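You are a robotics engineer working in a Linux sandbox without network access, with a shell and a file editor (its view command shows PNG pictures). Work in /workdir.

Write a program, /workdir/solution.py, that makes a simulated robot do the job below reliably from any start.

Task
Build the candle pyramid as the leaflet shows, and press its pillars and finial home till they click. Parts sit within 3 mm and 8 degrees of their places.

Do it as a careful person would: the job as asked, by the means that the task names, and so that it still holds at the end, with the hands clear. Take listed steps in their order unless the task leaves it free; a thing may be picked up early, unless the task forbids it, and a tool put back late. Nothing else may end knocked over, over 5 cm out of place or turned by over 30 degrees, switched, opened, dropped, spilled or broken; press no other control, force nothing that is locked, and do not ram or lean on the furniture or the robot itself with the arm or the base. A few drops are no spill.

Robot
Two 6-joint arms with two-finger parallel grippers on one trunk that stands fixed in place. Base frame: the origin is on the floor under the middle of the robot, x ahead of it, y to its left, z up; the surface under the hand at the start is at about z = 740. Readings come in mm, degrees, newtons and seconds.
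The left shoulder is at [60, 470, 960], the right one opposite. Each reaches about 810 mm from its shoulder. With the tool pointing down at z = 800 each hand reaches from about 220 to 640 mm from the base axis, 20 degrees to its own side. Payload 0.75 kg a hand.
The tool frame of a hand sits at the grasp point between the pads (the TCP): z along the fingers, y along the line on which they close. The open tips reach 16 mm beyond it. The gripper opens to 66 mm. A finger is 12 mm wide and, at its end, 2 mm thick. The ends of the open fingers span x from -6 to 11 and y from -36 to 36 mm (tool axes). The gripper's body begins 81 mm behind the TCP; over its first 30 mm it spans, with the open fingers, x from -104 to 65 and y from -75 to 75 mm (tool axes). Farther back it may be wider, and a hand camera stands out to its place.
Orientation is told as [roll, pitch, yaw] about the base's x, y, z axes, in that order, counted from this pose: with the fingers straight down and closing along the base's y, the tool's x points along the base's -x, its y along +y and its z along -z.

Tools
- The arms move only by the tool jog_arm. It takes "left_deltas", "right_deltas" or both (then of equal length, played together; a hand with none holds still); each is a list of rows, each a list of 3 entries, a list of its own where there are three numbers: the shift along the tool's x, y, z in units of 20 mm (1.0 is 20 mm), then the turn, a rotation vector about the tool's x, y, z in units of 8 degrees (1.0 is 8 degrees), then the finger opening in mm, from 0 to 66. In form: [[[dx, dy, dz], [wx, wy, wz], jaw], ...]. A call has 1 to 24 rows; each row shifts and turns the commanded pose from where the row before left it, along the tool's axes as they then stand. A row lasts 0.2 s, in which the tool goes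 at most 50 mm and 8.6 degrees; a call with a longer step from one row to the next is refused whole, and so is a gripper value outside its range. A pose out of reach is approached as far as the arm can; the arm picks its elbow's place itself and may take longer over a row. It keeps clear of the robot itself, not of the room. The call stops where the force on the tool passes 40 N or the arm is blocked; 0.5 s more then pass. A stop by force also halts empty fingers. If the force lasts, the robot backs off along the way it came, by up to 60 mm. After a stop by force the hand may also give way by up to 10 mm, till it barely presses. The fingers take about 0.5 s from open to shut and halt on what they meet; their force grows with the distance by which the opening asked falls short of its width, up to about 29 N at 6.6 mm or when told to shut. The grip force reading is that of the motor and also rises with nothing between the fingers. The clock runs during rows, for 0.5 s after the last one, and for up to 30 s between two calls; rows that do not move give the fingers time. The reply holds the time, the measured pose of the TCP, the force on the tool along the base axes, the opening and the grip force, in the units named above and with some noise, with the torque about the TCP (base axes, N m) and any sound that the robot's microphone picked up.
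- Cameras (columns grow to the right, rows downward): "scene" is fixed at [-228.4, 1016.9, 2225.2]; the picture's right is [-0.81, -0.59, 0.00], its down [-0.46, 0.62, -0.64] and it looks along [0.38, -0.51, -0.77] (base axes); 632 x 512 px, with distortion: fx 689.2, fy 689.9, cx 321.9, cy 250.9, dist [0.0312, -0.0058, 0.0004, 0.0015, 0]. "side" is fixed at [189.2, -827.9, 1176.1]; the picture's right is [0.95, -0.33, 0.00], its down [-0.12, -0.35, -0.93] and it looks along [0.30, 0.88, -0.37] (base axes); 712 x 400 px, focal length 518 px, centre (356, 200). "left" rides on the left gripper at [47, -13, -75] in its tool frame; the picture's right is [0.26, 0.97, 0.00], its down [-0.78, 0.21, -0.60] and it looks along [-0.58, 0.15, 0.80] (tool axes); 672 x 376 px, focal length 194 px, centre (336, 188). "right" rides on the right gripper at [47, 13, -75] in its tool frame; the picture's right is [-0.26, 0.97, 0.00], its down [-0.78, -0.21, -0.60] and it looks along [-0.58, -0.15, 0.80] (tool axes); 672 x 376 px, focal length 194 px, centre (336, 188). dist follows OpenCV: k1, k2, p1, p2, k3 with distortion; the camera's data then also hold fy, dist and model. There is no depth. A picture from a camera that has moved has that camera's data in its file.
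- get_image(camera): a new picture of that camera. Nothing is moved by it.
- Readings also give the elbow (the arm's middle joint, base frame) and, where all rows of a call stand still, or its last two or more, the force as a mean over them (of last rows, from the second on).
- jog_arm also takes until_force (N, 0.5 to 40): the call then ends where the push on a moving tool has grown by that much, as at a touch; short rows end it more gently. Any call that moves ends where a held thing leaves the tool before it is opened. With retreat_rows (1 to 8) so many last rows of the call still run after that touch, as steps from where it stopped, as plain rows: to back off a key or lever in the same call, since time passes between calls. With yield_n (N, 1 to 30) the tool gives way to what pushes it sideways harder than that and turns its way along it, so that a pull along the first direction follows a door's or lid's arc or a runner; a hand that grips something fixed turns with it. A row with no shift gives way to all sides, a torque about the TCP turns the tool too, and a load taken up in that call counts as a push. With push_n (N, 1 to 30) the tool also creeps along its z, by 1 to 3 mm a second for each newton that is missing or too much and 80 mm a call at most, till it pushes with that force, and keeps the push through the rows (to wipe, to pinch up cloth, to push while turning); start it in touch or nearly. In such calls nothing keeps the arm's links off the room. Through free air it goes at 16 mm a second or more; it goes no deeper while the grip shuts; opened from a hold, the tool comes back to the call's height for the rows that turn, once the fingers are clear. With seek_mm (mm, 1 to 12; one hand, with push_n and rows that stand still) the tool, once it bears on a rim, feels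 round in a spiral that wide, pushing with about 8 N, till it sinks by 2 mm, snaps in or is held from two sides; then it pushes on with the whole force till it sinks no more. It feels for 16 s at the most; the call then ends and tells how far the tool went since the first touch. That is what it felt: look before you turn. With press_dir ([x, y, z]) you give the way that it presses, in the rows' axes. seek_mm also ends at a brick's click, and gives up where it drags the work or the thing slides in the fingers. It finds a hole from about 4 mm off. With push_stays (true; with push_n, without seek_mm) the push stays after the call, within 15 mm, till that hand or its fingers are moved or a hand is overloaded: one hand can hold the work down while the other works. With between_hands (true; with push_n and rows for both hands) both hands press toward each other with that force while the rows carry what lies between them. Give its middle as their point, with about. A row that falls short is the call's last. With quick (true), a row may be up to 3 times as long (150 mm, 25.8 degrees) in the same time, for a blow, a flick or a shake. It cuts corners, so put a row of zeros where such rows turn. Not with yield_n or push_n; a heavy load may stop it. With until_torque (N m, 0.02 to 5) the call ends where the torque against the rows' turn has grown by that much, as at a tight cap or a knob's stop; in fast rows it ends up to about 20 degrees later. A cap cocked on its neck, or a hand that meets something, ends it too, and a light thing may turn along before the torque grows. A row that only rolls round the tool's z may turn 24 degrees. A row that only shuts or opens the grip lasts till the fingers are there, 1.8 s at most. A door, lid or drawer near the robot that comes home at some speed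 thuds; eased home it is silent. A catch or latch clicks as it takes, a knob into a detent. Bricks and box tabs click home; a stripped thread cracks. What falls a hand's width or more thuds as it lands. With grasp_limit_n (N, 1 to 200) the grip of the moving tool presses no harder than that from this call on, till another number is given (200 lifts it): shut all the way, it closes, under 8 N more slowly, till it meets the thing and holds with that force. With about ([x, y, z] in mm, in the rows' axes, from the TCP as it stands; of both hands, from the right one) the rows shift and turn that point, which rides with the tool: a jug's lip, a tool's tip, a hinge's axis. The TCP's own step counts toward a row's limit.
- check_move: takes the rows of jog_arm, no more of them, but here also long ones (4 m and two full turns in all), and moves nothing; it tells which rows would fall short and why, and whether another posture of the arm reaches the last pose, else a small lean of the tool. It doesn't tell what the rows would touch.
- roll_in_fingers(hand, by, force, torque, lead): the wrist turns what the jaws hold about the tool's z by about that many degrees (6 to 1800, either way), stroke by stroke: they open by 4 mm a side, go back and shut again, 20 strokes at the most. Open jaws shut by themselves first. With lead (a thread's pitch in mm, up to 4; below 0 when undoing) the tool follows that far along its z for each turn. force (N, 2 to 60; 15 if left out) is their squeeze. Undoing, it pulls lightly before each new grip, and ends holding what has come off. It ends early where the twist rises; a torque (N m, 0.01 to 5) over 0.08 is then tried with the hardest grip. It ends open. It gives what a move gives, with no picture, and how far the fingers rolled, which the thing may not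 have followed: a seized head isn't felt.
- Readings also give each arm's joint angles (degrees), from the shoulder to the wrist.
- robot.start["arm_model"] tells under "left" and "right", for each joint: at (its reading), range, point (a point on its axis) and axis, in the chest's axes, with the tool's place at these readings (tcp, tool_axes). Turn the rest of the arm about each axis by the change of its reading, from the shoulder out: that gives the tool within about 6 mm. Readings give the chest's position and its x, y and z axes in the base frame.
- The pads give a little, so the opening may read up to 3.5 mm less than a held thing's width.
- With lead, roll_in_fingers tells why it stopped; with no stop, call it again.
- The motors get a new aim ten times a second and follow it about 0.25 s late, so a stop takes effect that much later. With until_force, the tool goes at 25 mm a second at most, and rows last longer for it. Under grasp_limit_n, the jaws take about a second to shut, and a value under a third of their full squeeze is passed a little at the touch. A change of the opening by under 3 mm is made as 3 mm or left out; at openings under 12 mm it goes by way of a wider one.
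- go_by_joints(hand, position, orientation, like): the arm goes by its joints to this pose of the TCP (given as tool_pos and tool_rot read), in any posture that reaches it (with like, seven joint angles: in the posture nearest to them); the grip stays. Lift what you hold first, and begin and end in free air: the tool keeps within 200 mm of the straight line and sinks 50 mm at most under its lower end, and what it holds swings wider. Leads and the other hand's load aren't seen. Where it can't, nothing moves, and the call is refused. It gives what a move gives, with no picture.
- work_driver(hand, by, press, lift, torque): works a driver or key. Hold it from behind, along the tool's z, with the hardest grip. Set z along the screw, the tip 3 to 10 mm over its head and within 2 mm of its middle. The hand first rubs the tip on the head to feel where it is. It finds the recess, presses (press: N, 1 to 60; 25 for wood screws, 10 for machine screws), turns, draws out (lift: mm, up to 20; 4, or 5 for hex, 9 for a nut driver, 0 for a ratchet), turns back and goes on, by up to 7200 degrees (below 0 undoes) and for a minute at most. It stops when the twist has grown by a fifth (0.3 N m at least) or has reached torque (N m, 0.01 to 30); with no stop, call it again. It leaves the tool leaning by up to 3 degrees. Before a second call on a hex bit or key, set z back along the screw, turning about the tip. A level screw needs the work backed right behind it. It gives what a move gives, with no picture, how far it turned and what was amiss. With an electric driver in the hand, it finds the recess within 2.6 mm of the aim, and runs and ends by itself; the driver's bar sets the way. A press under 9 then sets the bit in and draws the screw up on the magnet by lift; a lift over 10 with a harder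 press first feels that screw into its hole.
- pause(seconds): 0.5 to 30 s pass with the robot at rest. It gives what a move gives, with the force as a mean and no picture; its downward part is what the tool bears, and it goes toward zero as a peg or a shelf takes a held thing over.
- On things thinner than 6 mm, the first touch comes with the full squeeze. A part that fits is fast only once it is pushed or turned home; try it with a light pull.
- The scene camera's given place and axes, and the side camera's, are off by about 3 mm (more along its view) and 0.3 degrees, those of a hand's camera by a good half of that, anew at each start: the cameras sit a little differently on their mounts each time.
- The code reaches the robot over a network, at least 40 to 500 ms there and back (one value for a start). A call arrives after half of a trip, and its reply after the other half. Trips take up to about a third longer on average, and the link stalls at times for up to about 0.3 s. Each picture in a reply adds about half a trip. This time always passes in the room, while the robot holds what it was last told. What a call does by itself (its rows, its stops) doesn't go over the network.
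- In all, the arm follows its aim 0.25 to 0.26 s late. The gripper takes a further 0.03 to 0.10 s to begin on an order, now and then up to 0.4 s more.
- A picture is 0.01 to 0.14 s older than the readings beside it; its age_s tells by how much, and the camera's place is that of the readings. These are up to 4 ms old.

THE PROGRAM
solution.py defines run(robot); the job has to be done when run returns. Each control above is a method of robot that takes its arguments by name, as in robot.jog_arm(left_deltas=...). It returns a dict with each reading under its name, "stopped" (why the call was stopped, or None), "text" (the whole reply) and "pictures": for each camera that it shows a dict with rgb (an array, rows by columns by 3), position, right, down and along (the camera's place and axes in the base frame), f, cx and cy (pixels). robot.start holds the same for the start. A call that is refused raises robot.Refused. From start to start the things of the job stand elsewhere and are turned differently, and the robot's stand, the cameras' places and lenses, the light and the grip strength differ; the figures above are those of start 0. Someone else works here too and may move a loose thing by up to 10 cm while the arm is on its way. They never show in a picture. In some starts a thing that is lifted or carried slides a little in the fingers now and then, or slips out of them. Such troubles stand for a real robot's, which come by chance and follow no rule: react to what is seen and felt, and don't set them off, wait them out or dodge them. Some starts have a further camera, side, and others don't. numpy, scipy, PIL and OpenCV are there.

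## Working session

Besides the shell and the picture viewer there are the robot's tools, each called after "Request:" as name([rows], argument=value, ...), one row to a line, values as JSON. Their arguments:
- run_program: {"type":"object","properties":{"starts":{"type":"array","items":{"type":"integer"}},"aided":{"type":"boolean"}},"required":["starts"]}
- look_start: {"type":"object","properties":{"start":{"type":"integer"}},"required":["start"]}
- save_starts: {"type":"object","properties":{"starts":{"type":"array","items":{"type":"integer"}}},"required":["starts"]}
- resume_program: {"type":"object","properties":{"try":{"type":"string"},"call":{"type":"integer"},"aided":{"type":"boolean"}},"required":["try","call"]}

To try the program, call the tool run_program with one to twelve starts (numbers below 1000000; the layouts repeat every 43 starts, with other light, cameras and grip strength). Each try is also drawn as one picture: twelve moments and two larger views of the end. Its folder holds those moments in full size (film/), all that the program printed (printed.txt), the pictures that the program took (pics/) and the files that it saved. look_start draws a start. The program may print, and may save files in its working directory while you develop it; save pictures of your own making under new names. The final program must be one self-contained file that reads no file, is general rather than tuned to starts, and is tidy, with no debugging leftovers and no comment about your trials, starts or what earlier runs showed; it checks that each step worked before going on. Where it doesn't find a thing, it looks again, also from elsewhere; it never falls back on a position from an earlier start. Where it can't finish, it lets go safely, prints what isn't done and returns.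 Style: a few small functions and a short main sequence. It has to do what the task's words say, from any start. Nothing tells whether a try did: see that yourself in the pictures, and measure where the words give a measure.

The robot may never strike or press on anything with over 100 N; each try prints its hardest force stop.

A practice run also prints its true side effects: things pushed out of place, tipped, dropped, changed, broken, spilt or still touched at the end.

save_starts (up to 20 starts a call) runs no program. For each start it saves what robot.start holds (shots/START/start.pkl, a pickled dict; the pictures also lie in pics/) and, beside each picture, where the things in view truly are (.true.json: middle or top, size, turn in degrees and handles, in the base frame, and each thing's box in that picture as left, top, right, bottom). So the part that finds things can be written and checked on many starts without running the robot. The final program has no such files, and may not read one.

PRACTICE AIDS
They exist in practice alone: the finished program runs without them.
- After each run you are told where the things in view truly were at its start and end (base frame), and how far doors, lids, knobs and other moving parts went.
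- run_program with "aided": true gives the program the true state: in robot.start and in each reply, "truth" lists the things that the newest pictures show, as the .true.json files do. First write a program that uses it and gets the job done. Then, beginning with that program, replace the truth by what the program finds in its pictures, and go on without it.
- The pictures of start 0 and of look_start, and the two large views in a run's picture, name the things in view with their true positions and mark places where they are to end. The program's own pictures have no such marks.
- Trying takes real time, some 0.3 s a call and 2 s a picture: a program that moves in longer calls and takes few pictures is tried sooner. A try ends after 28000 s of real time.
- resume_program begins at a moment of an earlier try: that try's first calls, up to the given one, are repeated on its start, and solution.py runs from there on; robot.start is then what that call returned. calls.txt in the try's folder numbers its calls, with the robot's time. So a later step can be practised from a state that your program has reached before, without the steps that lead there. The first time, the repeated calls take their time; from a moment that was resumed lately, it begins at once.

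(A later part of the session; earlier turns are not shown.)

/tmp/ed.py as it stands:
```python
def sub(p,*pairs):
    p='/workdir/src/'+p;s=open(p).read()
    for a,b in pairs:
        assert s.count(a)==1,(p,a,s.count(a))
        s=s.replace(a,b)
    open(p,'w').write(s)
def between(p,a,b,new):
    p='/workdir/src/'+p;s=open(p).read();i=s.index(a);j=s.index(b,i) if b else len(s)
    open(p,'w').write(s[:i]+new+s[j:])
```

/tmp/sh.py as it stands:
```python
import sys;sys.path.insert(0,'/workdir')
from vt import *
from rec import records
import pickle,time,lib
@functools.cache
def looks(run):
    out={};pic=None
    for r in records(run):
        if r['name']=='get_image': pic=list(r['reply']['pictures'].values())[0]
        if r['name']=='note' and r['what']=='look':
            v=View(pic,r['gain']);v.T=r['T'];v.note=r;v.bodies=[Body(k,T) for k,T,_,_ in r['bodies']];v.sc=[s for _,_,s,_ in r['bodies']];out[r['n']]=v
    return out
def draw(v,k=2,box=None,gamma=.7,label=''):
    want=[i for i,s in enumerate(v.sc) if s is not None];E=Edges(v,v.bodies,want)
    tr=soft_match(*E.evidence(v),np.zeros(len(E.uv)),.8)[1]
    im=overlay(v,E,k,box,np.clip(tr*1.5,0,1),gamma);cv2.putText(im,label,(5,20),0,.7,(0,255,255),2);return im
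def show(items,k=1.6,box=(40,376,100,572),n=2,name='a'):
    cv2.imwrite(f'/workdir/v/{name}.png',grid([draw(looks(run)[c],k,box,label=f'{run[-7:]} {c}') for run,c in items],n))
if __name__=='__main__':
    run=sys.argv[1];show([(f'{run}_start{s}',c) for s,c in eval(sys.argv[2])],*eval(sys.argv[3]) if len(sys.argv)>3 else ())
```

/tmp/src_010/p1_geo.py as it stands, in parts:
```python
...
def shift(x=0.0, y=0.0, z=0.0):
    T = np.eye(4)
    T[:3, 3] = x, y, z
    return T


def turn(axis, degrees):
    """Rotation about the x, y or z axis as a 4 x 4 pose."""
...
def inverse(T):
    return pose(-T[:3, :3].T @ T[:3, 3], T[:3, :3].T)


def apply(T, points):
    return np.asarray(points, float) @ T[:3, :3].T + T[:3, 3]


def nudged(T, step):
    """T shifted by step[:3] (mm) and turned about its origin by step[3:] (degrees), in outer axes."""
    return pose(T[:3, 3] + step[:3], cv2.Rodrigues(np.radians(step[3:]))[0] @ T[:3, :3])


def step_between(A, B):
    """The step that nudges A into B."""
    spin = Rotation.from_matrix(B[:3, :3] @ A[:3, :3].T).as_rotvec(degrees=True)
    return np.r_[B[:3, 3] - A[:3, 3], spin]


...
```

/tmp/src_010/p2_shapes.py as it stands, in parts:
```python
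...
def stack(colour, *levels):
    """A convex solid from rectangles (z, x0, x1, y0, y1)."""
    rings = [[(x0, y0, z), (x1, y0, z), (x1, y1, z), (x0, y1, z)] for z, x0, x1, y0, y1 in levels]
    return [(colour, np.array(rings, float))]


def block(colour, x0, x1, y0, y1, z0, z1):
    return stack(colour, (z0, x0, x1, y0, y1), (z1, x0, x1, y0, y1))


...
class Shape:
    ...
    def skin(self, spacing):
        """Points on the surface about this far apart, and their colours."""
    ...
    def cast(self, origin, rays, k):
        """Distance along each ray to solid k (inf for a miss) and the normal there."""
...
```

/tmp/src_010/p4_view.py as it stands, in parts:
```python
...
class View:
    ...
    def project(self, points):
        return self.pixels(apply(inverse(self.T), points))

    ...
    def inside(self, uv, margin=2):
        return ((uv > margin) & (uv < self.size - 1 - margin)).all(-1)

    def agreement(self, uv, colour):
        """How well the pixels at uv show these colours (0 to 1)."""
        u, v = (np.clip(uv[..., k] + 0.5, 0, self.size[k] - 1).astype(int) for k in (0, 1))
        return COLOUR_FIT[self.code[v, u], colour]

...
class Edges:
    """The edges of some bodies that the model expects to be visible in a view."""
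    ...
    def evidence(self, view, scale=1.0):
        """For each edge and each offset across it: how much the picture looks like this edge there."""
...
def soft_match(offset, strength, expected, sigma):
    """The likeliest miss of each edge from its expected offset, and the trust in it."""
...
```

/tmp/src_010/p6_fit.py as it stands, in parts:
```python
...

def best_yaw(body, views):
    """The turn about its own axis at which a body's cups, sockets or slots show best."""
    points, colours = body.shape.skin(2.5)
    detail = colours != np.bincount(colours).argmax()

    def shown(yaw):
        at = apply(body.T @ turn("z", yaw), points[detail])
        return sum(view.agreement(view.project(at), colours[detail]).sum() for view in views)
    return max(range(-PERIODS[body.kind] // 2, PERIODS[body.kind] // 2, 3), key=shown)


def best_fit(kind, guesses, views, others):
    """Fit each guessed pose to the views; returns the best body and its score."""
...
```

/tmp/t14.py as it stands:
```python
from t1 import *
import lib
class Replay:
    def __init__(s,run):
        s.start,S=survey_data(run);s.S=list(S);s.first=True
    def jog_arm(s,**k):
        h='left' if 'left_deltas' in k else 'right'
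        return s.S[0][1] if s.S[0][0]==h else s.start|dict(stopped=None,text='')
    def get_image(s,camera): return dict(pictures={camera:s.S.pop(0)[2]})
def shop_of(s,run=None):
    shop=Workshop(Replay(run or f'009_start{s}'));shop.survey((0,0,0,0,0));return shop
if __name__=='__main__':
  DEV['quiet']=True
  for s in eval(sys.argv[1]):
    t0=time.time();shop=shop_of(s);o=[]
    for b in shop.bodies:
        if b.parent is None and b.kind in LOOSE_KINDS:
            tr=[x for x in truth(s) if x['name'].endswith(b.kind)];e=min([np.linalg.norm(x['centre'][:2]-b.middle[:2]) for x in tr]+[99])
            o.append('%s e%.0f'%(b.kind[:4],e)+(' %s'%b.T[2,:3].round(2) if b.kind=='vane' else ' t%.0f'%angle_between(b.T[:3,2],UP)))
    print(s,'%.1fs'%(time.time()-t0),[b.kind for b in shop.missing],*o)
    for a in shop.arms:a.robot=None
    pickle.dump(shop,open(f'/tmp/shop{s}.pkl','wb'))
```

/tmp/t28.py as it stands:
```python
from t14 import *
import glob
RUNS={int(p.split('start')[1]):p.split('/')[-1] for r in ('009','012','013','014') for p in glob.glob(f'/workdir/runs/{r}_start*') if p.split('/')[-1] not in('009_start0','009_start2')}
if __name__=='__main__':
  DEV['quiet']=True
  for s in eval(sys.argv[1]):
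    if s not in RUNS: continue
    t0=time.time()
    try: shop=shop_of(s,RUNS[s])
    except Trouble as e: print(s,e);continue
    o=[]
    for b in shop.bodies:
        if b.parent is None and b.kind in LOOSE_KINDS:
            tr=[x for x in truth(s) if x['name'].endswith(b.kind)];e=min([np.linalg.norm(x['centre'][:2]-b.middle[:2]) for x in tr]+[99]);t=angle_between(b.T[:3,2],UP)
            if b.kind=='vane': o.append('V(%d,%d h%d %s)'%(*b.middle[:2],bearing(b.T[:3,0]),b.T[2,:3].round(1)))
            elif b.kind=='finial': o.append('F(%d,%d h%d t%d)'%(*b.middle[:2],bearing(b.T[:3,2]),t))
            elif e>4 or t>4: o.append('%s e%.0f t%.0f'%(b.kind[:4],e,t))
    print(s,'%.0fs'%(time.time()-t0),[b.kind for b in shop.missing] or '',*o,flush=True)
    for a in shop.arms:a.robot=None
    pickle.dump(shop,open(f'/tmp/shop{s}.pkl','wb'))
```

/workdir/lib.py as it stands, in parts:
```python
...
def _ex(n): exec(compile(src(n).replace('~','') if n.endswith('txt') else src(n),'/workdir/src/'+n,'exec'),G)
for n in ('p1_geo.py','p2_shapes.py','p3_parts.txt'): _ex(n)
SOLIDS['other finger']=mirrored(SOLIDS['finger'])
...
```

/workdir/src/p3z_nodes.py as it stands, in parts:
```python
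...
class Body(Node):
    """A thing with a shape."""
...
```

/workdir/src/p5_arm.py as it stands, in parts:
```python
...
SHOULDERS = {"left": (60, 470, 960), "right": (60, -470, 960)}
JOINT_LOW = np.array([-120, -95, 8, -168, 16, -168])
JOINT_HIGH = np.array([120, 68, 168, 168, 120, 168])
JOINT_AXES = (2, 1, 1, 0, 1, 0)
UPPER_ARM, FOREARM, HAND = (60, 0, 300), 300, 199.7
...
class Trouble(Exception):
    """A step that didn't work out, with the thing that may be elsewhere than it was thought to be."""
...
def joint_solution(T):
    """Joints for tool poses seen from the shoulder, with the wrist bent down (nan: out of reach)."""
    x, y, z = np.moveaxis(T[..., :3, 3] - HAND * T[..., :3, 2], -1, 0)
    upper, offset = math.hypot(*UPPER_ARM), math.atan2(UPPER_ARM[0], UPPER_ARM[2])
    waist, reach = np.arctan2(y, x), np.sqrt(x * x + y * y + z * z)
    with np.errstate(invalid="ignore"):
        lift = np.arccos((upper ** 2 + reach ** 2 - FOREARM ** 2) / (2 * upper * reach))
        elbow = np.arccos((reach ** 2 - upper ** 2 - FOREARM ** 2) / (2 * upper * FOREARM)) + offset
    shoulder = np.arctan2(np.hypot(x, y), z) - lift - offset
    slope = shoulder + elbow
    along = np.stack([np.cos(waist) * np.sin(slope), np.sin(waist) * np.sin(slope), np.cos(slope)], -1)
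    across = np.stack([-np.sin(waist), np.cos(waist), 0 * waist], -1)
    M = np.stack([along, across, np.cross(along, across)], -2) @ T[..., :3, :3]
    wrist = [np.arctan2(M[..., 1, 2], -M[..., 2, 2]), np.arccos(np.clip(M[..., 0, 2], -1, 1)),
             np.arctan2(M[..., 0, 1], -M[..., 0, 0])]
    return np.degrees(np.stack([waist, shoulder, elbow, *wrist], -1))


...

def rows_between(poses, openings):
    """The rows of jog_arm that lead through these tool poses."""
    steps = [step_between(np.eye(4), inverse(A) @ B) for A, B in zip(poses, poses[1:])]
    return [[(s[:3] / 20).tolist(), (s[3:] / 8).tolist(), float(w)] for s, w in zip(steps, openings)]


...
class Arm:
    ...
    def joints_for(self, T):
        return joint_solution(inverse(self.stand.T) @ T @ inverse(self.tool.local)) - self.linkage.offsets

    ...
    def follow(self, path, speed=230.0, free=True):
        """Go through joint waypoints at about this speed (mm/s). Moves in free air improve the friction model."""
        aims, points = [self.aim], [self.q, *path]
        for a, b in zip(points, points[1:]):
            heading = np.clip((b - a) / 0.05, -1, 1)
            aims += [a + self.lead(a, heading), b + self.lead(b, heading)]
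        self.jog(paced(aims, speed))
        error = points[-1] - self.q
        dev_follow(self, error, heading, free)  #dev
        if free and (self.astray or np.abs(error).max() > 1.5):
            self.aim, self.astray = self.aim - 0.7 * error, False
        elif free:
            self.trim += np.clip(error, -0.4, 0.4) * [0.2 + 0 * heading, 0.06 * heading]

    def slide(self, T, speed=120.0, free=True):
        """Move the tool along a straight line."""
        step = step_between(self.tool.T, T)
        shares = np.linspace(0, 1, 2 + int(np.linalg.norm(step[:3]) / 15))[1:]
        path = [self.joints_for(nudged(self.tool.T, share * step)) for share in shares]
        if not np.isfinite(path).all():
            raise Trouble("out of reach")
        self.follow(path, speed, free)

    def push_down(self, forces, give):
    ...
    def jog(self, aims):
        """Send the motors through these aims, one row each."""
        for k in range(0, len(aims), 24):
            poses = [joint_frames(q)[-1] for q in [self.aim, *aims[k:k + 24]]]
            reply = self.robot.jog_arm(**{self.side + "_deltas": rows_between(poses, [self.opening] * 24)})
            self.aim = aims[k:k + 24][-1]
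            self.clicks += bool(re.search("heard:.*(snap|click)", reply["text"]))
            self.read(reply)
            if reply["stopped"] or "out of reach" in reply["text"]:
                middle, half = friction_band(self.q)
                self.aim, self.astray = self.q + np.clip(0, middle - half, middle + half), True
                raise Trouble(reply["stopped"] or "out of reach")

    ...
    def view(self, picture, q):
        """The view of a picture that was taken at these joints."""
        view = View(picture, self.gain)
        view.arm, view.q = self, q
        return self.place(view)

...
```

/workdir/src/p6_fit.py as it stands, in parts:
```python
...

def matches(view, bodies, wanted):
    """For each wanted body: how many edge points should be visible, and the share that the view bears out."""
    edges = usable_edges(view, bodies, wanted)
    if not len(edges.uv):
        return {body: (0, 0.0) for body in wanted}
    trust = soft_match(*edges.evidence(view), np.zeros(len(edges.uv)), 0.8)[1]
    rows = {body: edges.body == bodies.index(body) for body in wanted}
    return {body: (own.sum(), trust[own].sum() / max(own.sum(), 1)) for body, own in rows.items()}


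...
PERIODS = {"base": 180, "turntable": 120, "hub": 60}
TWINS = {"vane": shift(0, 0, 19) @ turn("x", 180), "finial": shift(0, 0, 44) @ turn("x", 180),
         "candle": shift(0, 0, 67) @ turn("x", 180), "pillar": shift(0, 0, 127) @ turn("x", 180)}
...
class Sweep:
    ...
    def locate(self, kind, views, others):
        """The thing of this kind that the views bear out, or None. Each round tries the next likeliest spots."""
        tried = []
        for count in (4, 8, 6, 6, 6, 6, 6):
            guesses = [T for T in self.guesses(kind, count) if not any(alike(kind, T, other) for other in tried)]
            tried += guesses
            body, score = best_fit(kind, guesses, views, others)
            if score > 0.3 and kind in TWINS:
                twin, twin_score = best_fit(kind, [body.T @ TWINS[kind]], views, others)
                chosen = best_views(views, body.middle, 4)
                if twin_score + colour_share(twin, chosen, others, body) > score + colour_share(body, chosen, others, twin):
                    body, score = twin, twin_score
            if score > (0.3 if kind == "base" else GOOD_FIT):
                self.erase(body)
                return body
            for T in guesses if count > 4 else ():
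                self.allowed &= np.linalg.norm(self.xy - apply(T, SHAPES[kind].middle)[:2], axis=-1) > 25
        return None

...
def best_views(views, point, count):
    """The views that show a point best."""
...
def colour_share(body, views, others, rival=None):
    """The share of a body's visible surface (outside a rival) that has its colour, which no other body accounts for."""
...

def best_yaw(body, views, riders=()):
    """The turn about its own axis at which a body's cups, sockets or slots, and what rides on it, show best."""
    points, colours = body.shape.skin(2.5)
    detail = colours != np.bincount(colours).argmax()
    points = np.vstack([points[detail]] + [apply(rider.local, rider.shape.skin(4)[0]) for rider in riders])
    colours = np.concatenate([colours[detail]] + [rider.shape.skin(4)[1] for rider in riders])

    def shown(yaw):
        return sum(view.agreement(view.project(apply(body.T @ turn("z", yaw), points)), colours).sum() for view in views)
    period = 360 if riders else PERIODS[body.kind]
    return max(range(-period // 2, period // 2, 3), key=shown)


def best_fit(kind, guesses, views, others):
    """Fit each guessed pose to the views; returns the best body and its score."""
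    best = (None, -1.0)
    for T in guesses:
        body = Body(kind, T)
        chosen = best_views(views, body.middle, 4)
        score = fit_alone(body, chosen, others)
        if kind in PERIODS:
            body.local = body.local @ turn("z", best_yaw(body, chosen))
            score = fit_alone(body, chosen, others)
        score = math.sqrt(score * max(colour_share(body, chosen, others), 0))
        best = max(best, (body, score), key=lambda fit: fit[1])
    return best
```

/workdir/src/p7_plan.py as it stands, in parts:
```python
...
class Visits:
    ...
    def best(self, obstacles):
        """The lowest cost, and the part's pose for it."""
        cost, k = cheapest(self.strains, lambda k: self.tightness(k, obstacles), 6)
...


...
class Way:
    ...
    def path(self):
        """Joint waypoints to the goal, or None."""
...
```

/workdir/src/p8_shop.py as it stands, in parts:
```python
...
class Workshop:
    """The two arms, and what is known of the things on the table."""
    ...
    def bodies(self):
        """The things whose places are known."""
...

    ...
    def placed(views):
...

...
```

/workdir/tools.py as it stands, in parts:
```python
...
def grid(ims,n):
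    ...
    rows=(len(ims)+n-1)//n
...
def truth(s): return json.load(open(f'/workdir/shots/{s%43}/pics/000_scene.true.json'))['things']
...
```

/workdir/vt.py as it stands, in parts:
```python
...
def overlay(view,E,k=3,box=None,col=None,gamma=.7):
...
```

View /workdir/v/a.png

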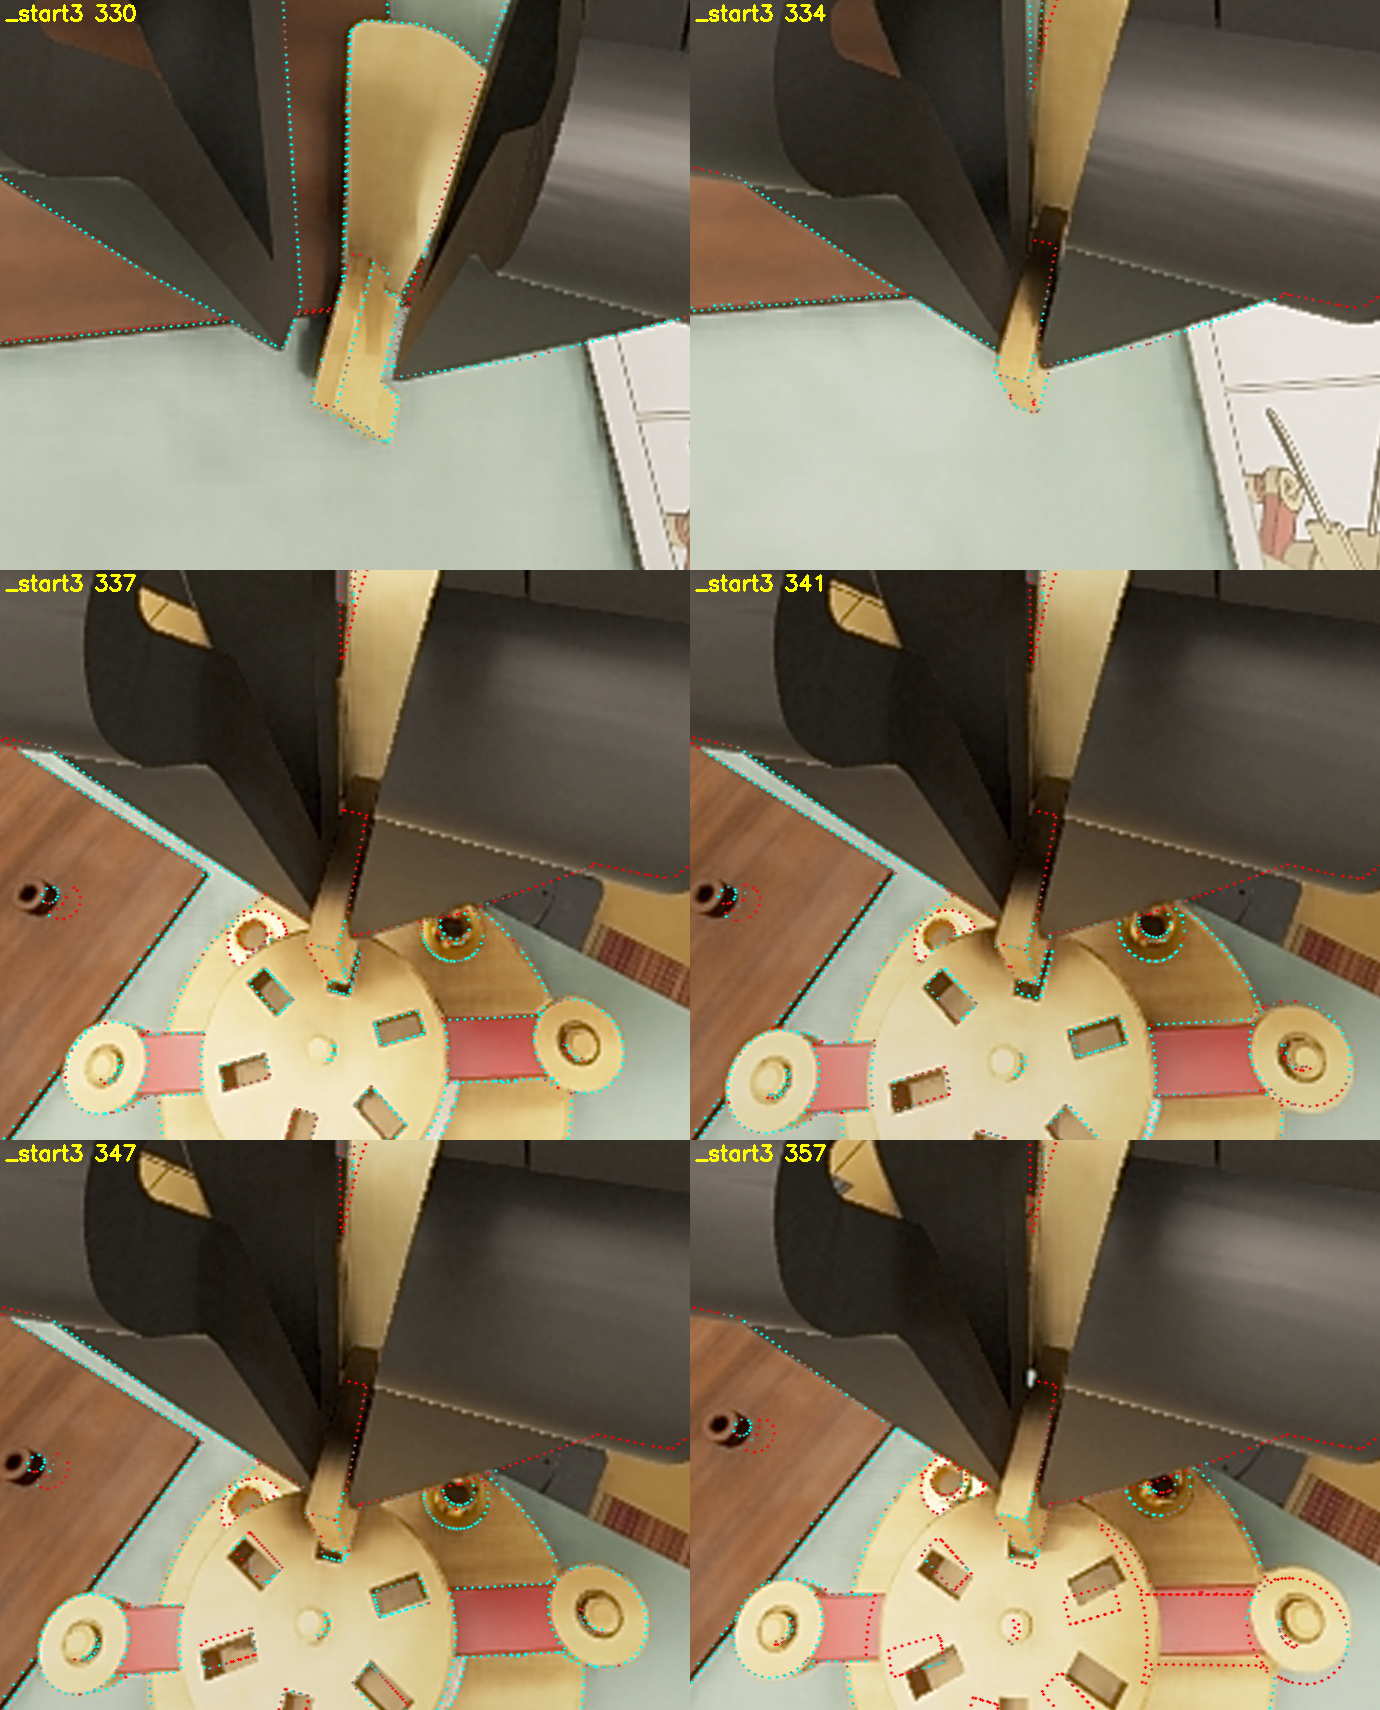

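```bash
cd /tmp && export OMP_NUM_THREADS=1 OPENBLAS_NUM_THREADS=1 && cat > t31.py <<'E'
from sh import *
# rank all views of vanes by pixel size of the root seen from its side
out=[]
for s in (3,6,10,12,15,19,26,29):
    L=looks(f'012_start{s}')
    for c,v in L.items():
        for i,b in enumerate(v.bodies):
            if b.kind=='vane' and v.sc[i] and v.sc[i][1]>.4:
                e=apply(inverse(b.T),v.T[:3,3])-[10,0,5];d=np.linalg.norm(e);uv=v.project(apply(b.T,[10,0,5]))
                if v.inside(uv,20) and v.cast(uv[None],v.bodies)[1][0]==i: out.append((abs(e[1])/d/apply(inverse(v.T)@b.T,[10,0,5])[2],s,c,i,e.round()))
out.sort(key=lambda x:-x[0])
for o in out[:12]: print(o)
ims=[]
for _,s,c,i,e in out[:6]:
    v=looks(f'012_start{s}')[c];b=v.bodies[i]
    x,z=np.meshgrid(np.arange(-12,60,.11),np.arange(30,-20,-.11));y=2.5*np.sign(e[1])
    uv=v.project(apply(b.T,np.stack([x,0*x+y,z],-1))).astype('f4');im=cv2.remap(v.rgb,uv[...,0],uv[...,1],cv2.INTER_CUBIC)
    im=np.ascontiguousarray((255*np.clip(im/255,0,1)**.8).astype('u1')[...,::-1])
    for gx in range(-10,60,5):
        for gz in range(-15,30,5): cv2.circle(im,(int((gx+12)/.11),int((30-gz)/.11)),3 if gx==0 or gz==0 else 1,(255,0,0),-1)
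    ims.append(im)
cv2.imwrite('/workdir/v/a.png',grid(ims,2))
E
python3 t31.py
```

```text
(0.009182402226334116, 29, 257, 5, array([ 46., -72.,  71.]))
(0.008127518512851916, 29, 263, 4, array([ 26., -38.,  74.]))
(0.008037916520433792, 10, 124, 3, array([   3., -201.,   19.]))
(0.007536821799345657, 29, 259, 4, array([ 38., -31.,  53.]))
(0.006747074752953526, 29, 288, 4, array([ 71., 191.,  95.]))
(0.005790112630719634, 29, 286, 4, array([ 73., 190., 115.]))
(0.005316680297035519, 10, 74, 3, array([ -39., -224.,   51.]))
(0.005168590652172353, 6, 52, 6, array([ -24., -179.,  168.]))
(0.005133382979021437, 29, 288, 6, array([72., 94., 94.]))
(0.005021927966737097, 15, 277, 5, array([ 143., -138.,   95.]))
(0.00493180713479937, 26, 230, 5, array([ 132., -161.,   95.]))
(0.004920014325356996, 26, 230, 4, array([ 131., -113.,   96.]))
```

View /workdir/v/a.png

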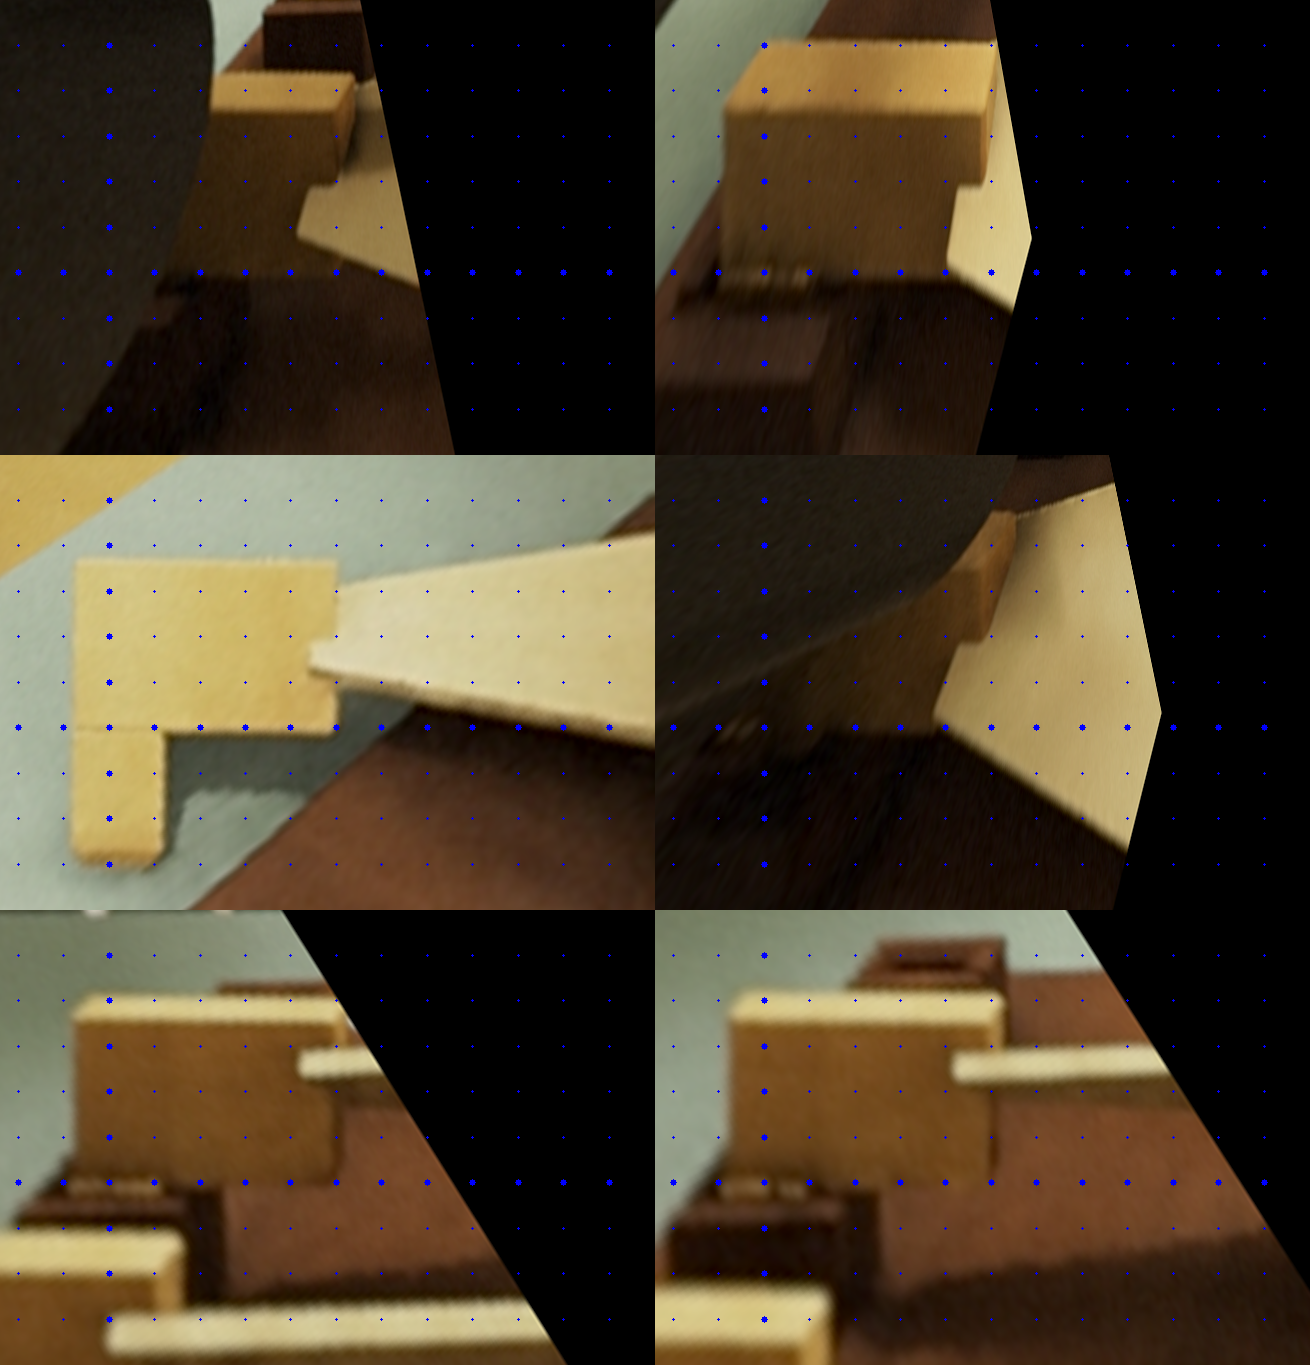

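```bash
cd /tmp && cp -r /workdir/src /tmp/src_012 && cat > e1.py <<'E'
from ed import *
sub('p5_arm.py',
('JOINT_LOW = np.array([-120, -95, 8, -168, 16, -168])\nJOINT_HIGH = np.array([120, 68, 168, 168, 120, 168])\n',
 'JOINT_LOW = np.array([-120, -95, 20, -168, 16, -168])\nJOINT_HIGH = np.array([120, 68, 168, 168, 120, 168])\nJOINT_SLACK = np.array([5, 1.5, 6, 8, 8, 8])\n'),
('with the wrist bent down (nan: out of reach)."""','with the wrist bent down (out of reach: a straight arm)."""'),
('''    with np.errstate(invalid="ignore"):
        lift = np.arccos((upper ** 2 + reach ** 2 - FOREARM ** 2) / (2 * upper * reach))
        elbow = np.arccos((reach ** 2 - upper ** 2 - FOREARM ** 2) / (2 * upper * FOREARM)) + offset
''','''    lift = np.arccos(np.clip((upper ** 2 + reach ** 2 - FOREARM ** 2) / (2 * upper * reach), -1, 1))
    elbow = np.arccos(np.clip((reach ** 2 - upper ** 2 - FOREARM ** 2) / (2 * upper * FOREARM), -1, 1)) + offset
'''),
('''        """Go through joint waypoints at about this speed (mm/s). Moves in free air improve the friction model."""
''','''        """Go through joint waypoints at about this speed (mm/s). Moves in free air improve the friction model."""
        if (np.minimum(path[-1] - JOINT_LOW, JOINT_HIGH - path[-1]) < -JOINT_SLACK).any():
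            raise Trouble("out of reach")
'''),
('''        path = [self.joints_for(nudged(self.tool.T, share * step)) for share in shares]
        if not np.isfinite(path).all():
            raise Trouble("out of reach")
        self.follow(path, speed, free)
''','''        self.follow([self.joints_for(nudged(self.tool.T, share * step)) for share in shares], speed, free)
'''),
('''            reply = self.robot.jog_arm(**{self.side + "_deltas": rows_between(poses, [self.opening] * 24)})
''','''            try:
                reply = self.robot.jog_arm(**{self.side + "_deltas": rows_between(poses, self.opening)})
            except self.robot.Refused as refusal:
                raise Trouble(str(refusal)) from refusal
'''),
('def rows_between(poses, openings):','def rows_between(poses, opening):'),
('(s[3:] / 8).tolist(), float(w)] for s, w in zip(steps, openings)]','(s[3:] / 8).tolist(), float(opening)] for s in steps]'),
)
sub('p3_parts.txt',('block(WOOD, -4, 5.5~, -2.2, 2.2, -13.7~, 0)','stack(WOOD, (-14.2, -3, 4.8, -1.3, 1.3), (-13, -3.9, 5.7, -2.2, 2.2), (0, -3.9, 5.7, -2.2, 2.2))'))
sub('p6_fit.py',
('def matches(view, bodies, wanted):','def matches(view, bodies, wanted, sigma=0.8):'),
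('np.zeros(len(edges.uv)), 0.8)[1]','np.zeros(len(edges.uv)), sigma)[1]'),
('''            if score > 0.3 and kind in TWINS:
                twin, twin_score = best_fit(kind, [body.T @ TWINS[kind]], views, others)
                chosen = best_views(views, body.middle, 4)
                if twin_score + colour_share(twin, chosen, others, body) > score + colour_share(body, chosen, others, twin):
                    body, score = twin, twin_score
''','''            if score > 0.3 and kind in TWINS:
                body, score = better_twin(body, score, views, others)
'''),
)
between('p6_fit.py','def best_yaw(','def best_fit(','''def best_yaw(body, views):
    """The turn about its own axis at which a body's cups, sockets or slots show best."""
    points, colours = body.shape.skin(2.5)
    detail = colours != np.bincount(colours).argmax()

    def shown(yaw):
        at = apply(body.T @ turn("z", yaw), points[detail])
        return sum(view.agreement(view.project(at), colours[detail]).sum() for view in views)
    return max(range(-PERIODS[body.kind] // 2, PERIODS[body.kind] // 2, 3), key=shown)


''')
open('/workdir/src/p6_fit.py','a').write('''

def better_twin(body, score, views, others, margin=0.0):
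    """A fitted body and its score, or the same the other way round where the views favour that."""
    twin, twin_score = best_fit(body.kind, [body.T @ TWINS[body.kind]], views, others)
    chosen = best_views(views, body.middle, 4)
    gain = twin_score - score + colour_share(twin, chosen, others, body) - colour_share(body, chosen, others, twin)
    log("  twin", body.kind, round(score, 2), round(twin_score, 2), round(gain, 2))  #dev
    return (twin, twin_score) if gain > margin else (body, score)
''')
E
python3 e1.py; tail -c 900 /workdir/src/p6_fit.py | head -5
export OMP_NUM_THREADS=1 OPENBLAS_NUM_THREADS=1; cat > t32.py <<'E'
from t28 import *
shop=shop_of(41,RUNS[41])
print([b.kind for b in shop.missing])
for a in shop.arms: print(a.linkage.offsets, step_between(shift(*SHOULDERS[a.side]),a.stand.T))
print(shop.one('left board').T)
print([(x['name'],np.round(x['centre'])) for x in truth(41) if 'vane' in x['name'] or 'board' in x['name']])
E
python3 t32.py
```

```text
(body, chosen, others)
        if kind in PERIODS:
            body.local = body.local @ turn("z", best_yaw(body, chosen))
            score = fit_alone(body, chosen, others)
        score = math.sqrt(score * max(colour_share(body, chosen, others), 0))
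right board [0.61, 0.59, 0.68, 0.62, 0.63, 0.6]
left board [0.35, 0.34, 0.35, 0.31, 0.32, 0.37]
found base [515. -46. 757.] [-0.01  0.    1.  ]
found turntable [ 385. -289.  768.] [ 0.01 -0.01  1.  ]
found hub [321. 206. 762.] [ 0.07 -0.04  1.  ]
found vane None None
found vane None None
found vane None None
found vane None None
found fir [ 374. -196.  768.] [ 0.01 -0.    1.  ]
found toadstool [ 417. -467.  771.] [ 0.02 -0.02  1.  ]
found snowman [ 406. -399.  774.] [0.01 0.01 1.  ]
  twin finial 0.69 0.59 -0.05
found finial [559.  83. 747.] [ 1.   -0.01  0.04]
['vane', 'vane', 'vane', 'vane']
[ 0.75 -0.26 -0.18 -3.28 -0.66  0.89] [-1.15  3.09  2.19 -0.51  0.47  0.24]
[-0.37 -0.21 -0.22  1.52  0.05  2.91] [ 2.26 -2.37  4.85  0.26  0.65 -0.12]
[[  1.    -0.03  -0.   527.71]
 [  0.03   1.    -0.   209.3 ]
 [  0.     0.     1.   747.99]
 [  0.     0.     0.     1.  ]]
[('vane', array([342., 310., 766.])), ('vane', array([390., 312., 766.])), ('vane', array([438., 313., 766.])), ('vane', array([486., 314., 766.]))]
```

```bash
cd /tmp && export OMP_NUM_THREADS=1 OPENBLAS_NUM_THREADS=1; cat > t32.py <<'E'
from t28 import *
from vt import *
import lib
VS=[]
_f=Workshop.find_standing_vanes
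def f(shop,views):
    VS.extend(views);board=shop.one('left board')
    for stand in VANE_STANDS:
        found,score=best_fit("vane",[board.T@stand],views,shop.bodies);print('stand',round(score,2),step_between(board.T@stand,found.T))
    ims=[]
    for v in shop.placed(views)[6:]:
        B=shop.bodies+[Body('vane',board.T@s) for s in VANE_STANDS];E=Edges(v,B+v.hand,list(range(len(B))))
        tr=soft_match(*E.evidence(v),np.zeros(len(E.uv)),.8)[1];ims.append(overlay(v,E,1.1,None,np.clip(tr*1.5,0,1),.7))
    cv2.imwrite('/workdir/v/a.png',grid(ims,2))
    raise SystemExit
Workshop.find_standing_vanes=f
shop=shop_of(41,RUNS[41])
E
python3 t32.py
```

```text
right board [0.61, 0.59, 0.68, 0.62, 0.63, 0.6]
left board [0.35, 0.34, 0.35, 0.31, 0.32, 0.37]
found base [515. -46. 757.] [-0.01  0.    1.  ]
stand 0.53 [-0.35 -0.42 -1.    0.81  2.43  0.17]
stand 0.54 [-0.35 -0.13 -1.07  1.04  2.15  0.12]
stand 0.44 [-0.74  0.43 -0.94  1.76  3.3   0.39]
stand 0.4 [-0.84  0.32 -1.61  0.97  4.25  0.52]
stand 0.39 [-0.48  0.18 -2.09  0.5   4.38 -0.06]
stand 0.25 [-0.1  -0.08 -3.17  0.42  1.8  -0.27]
```

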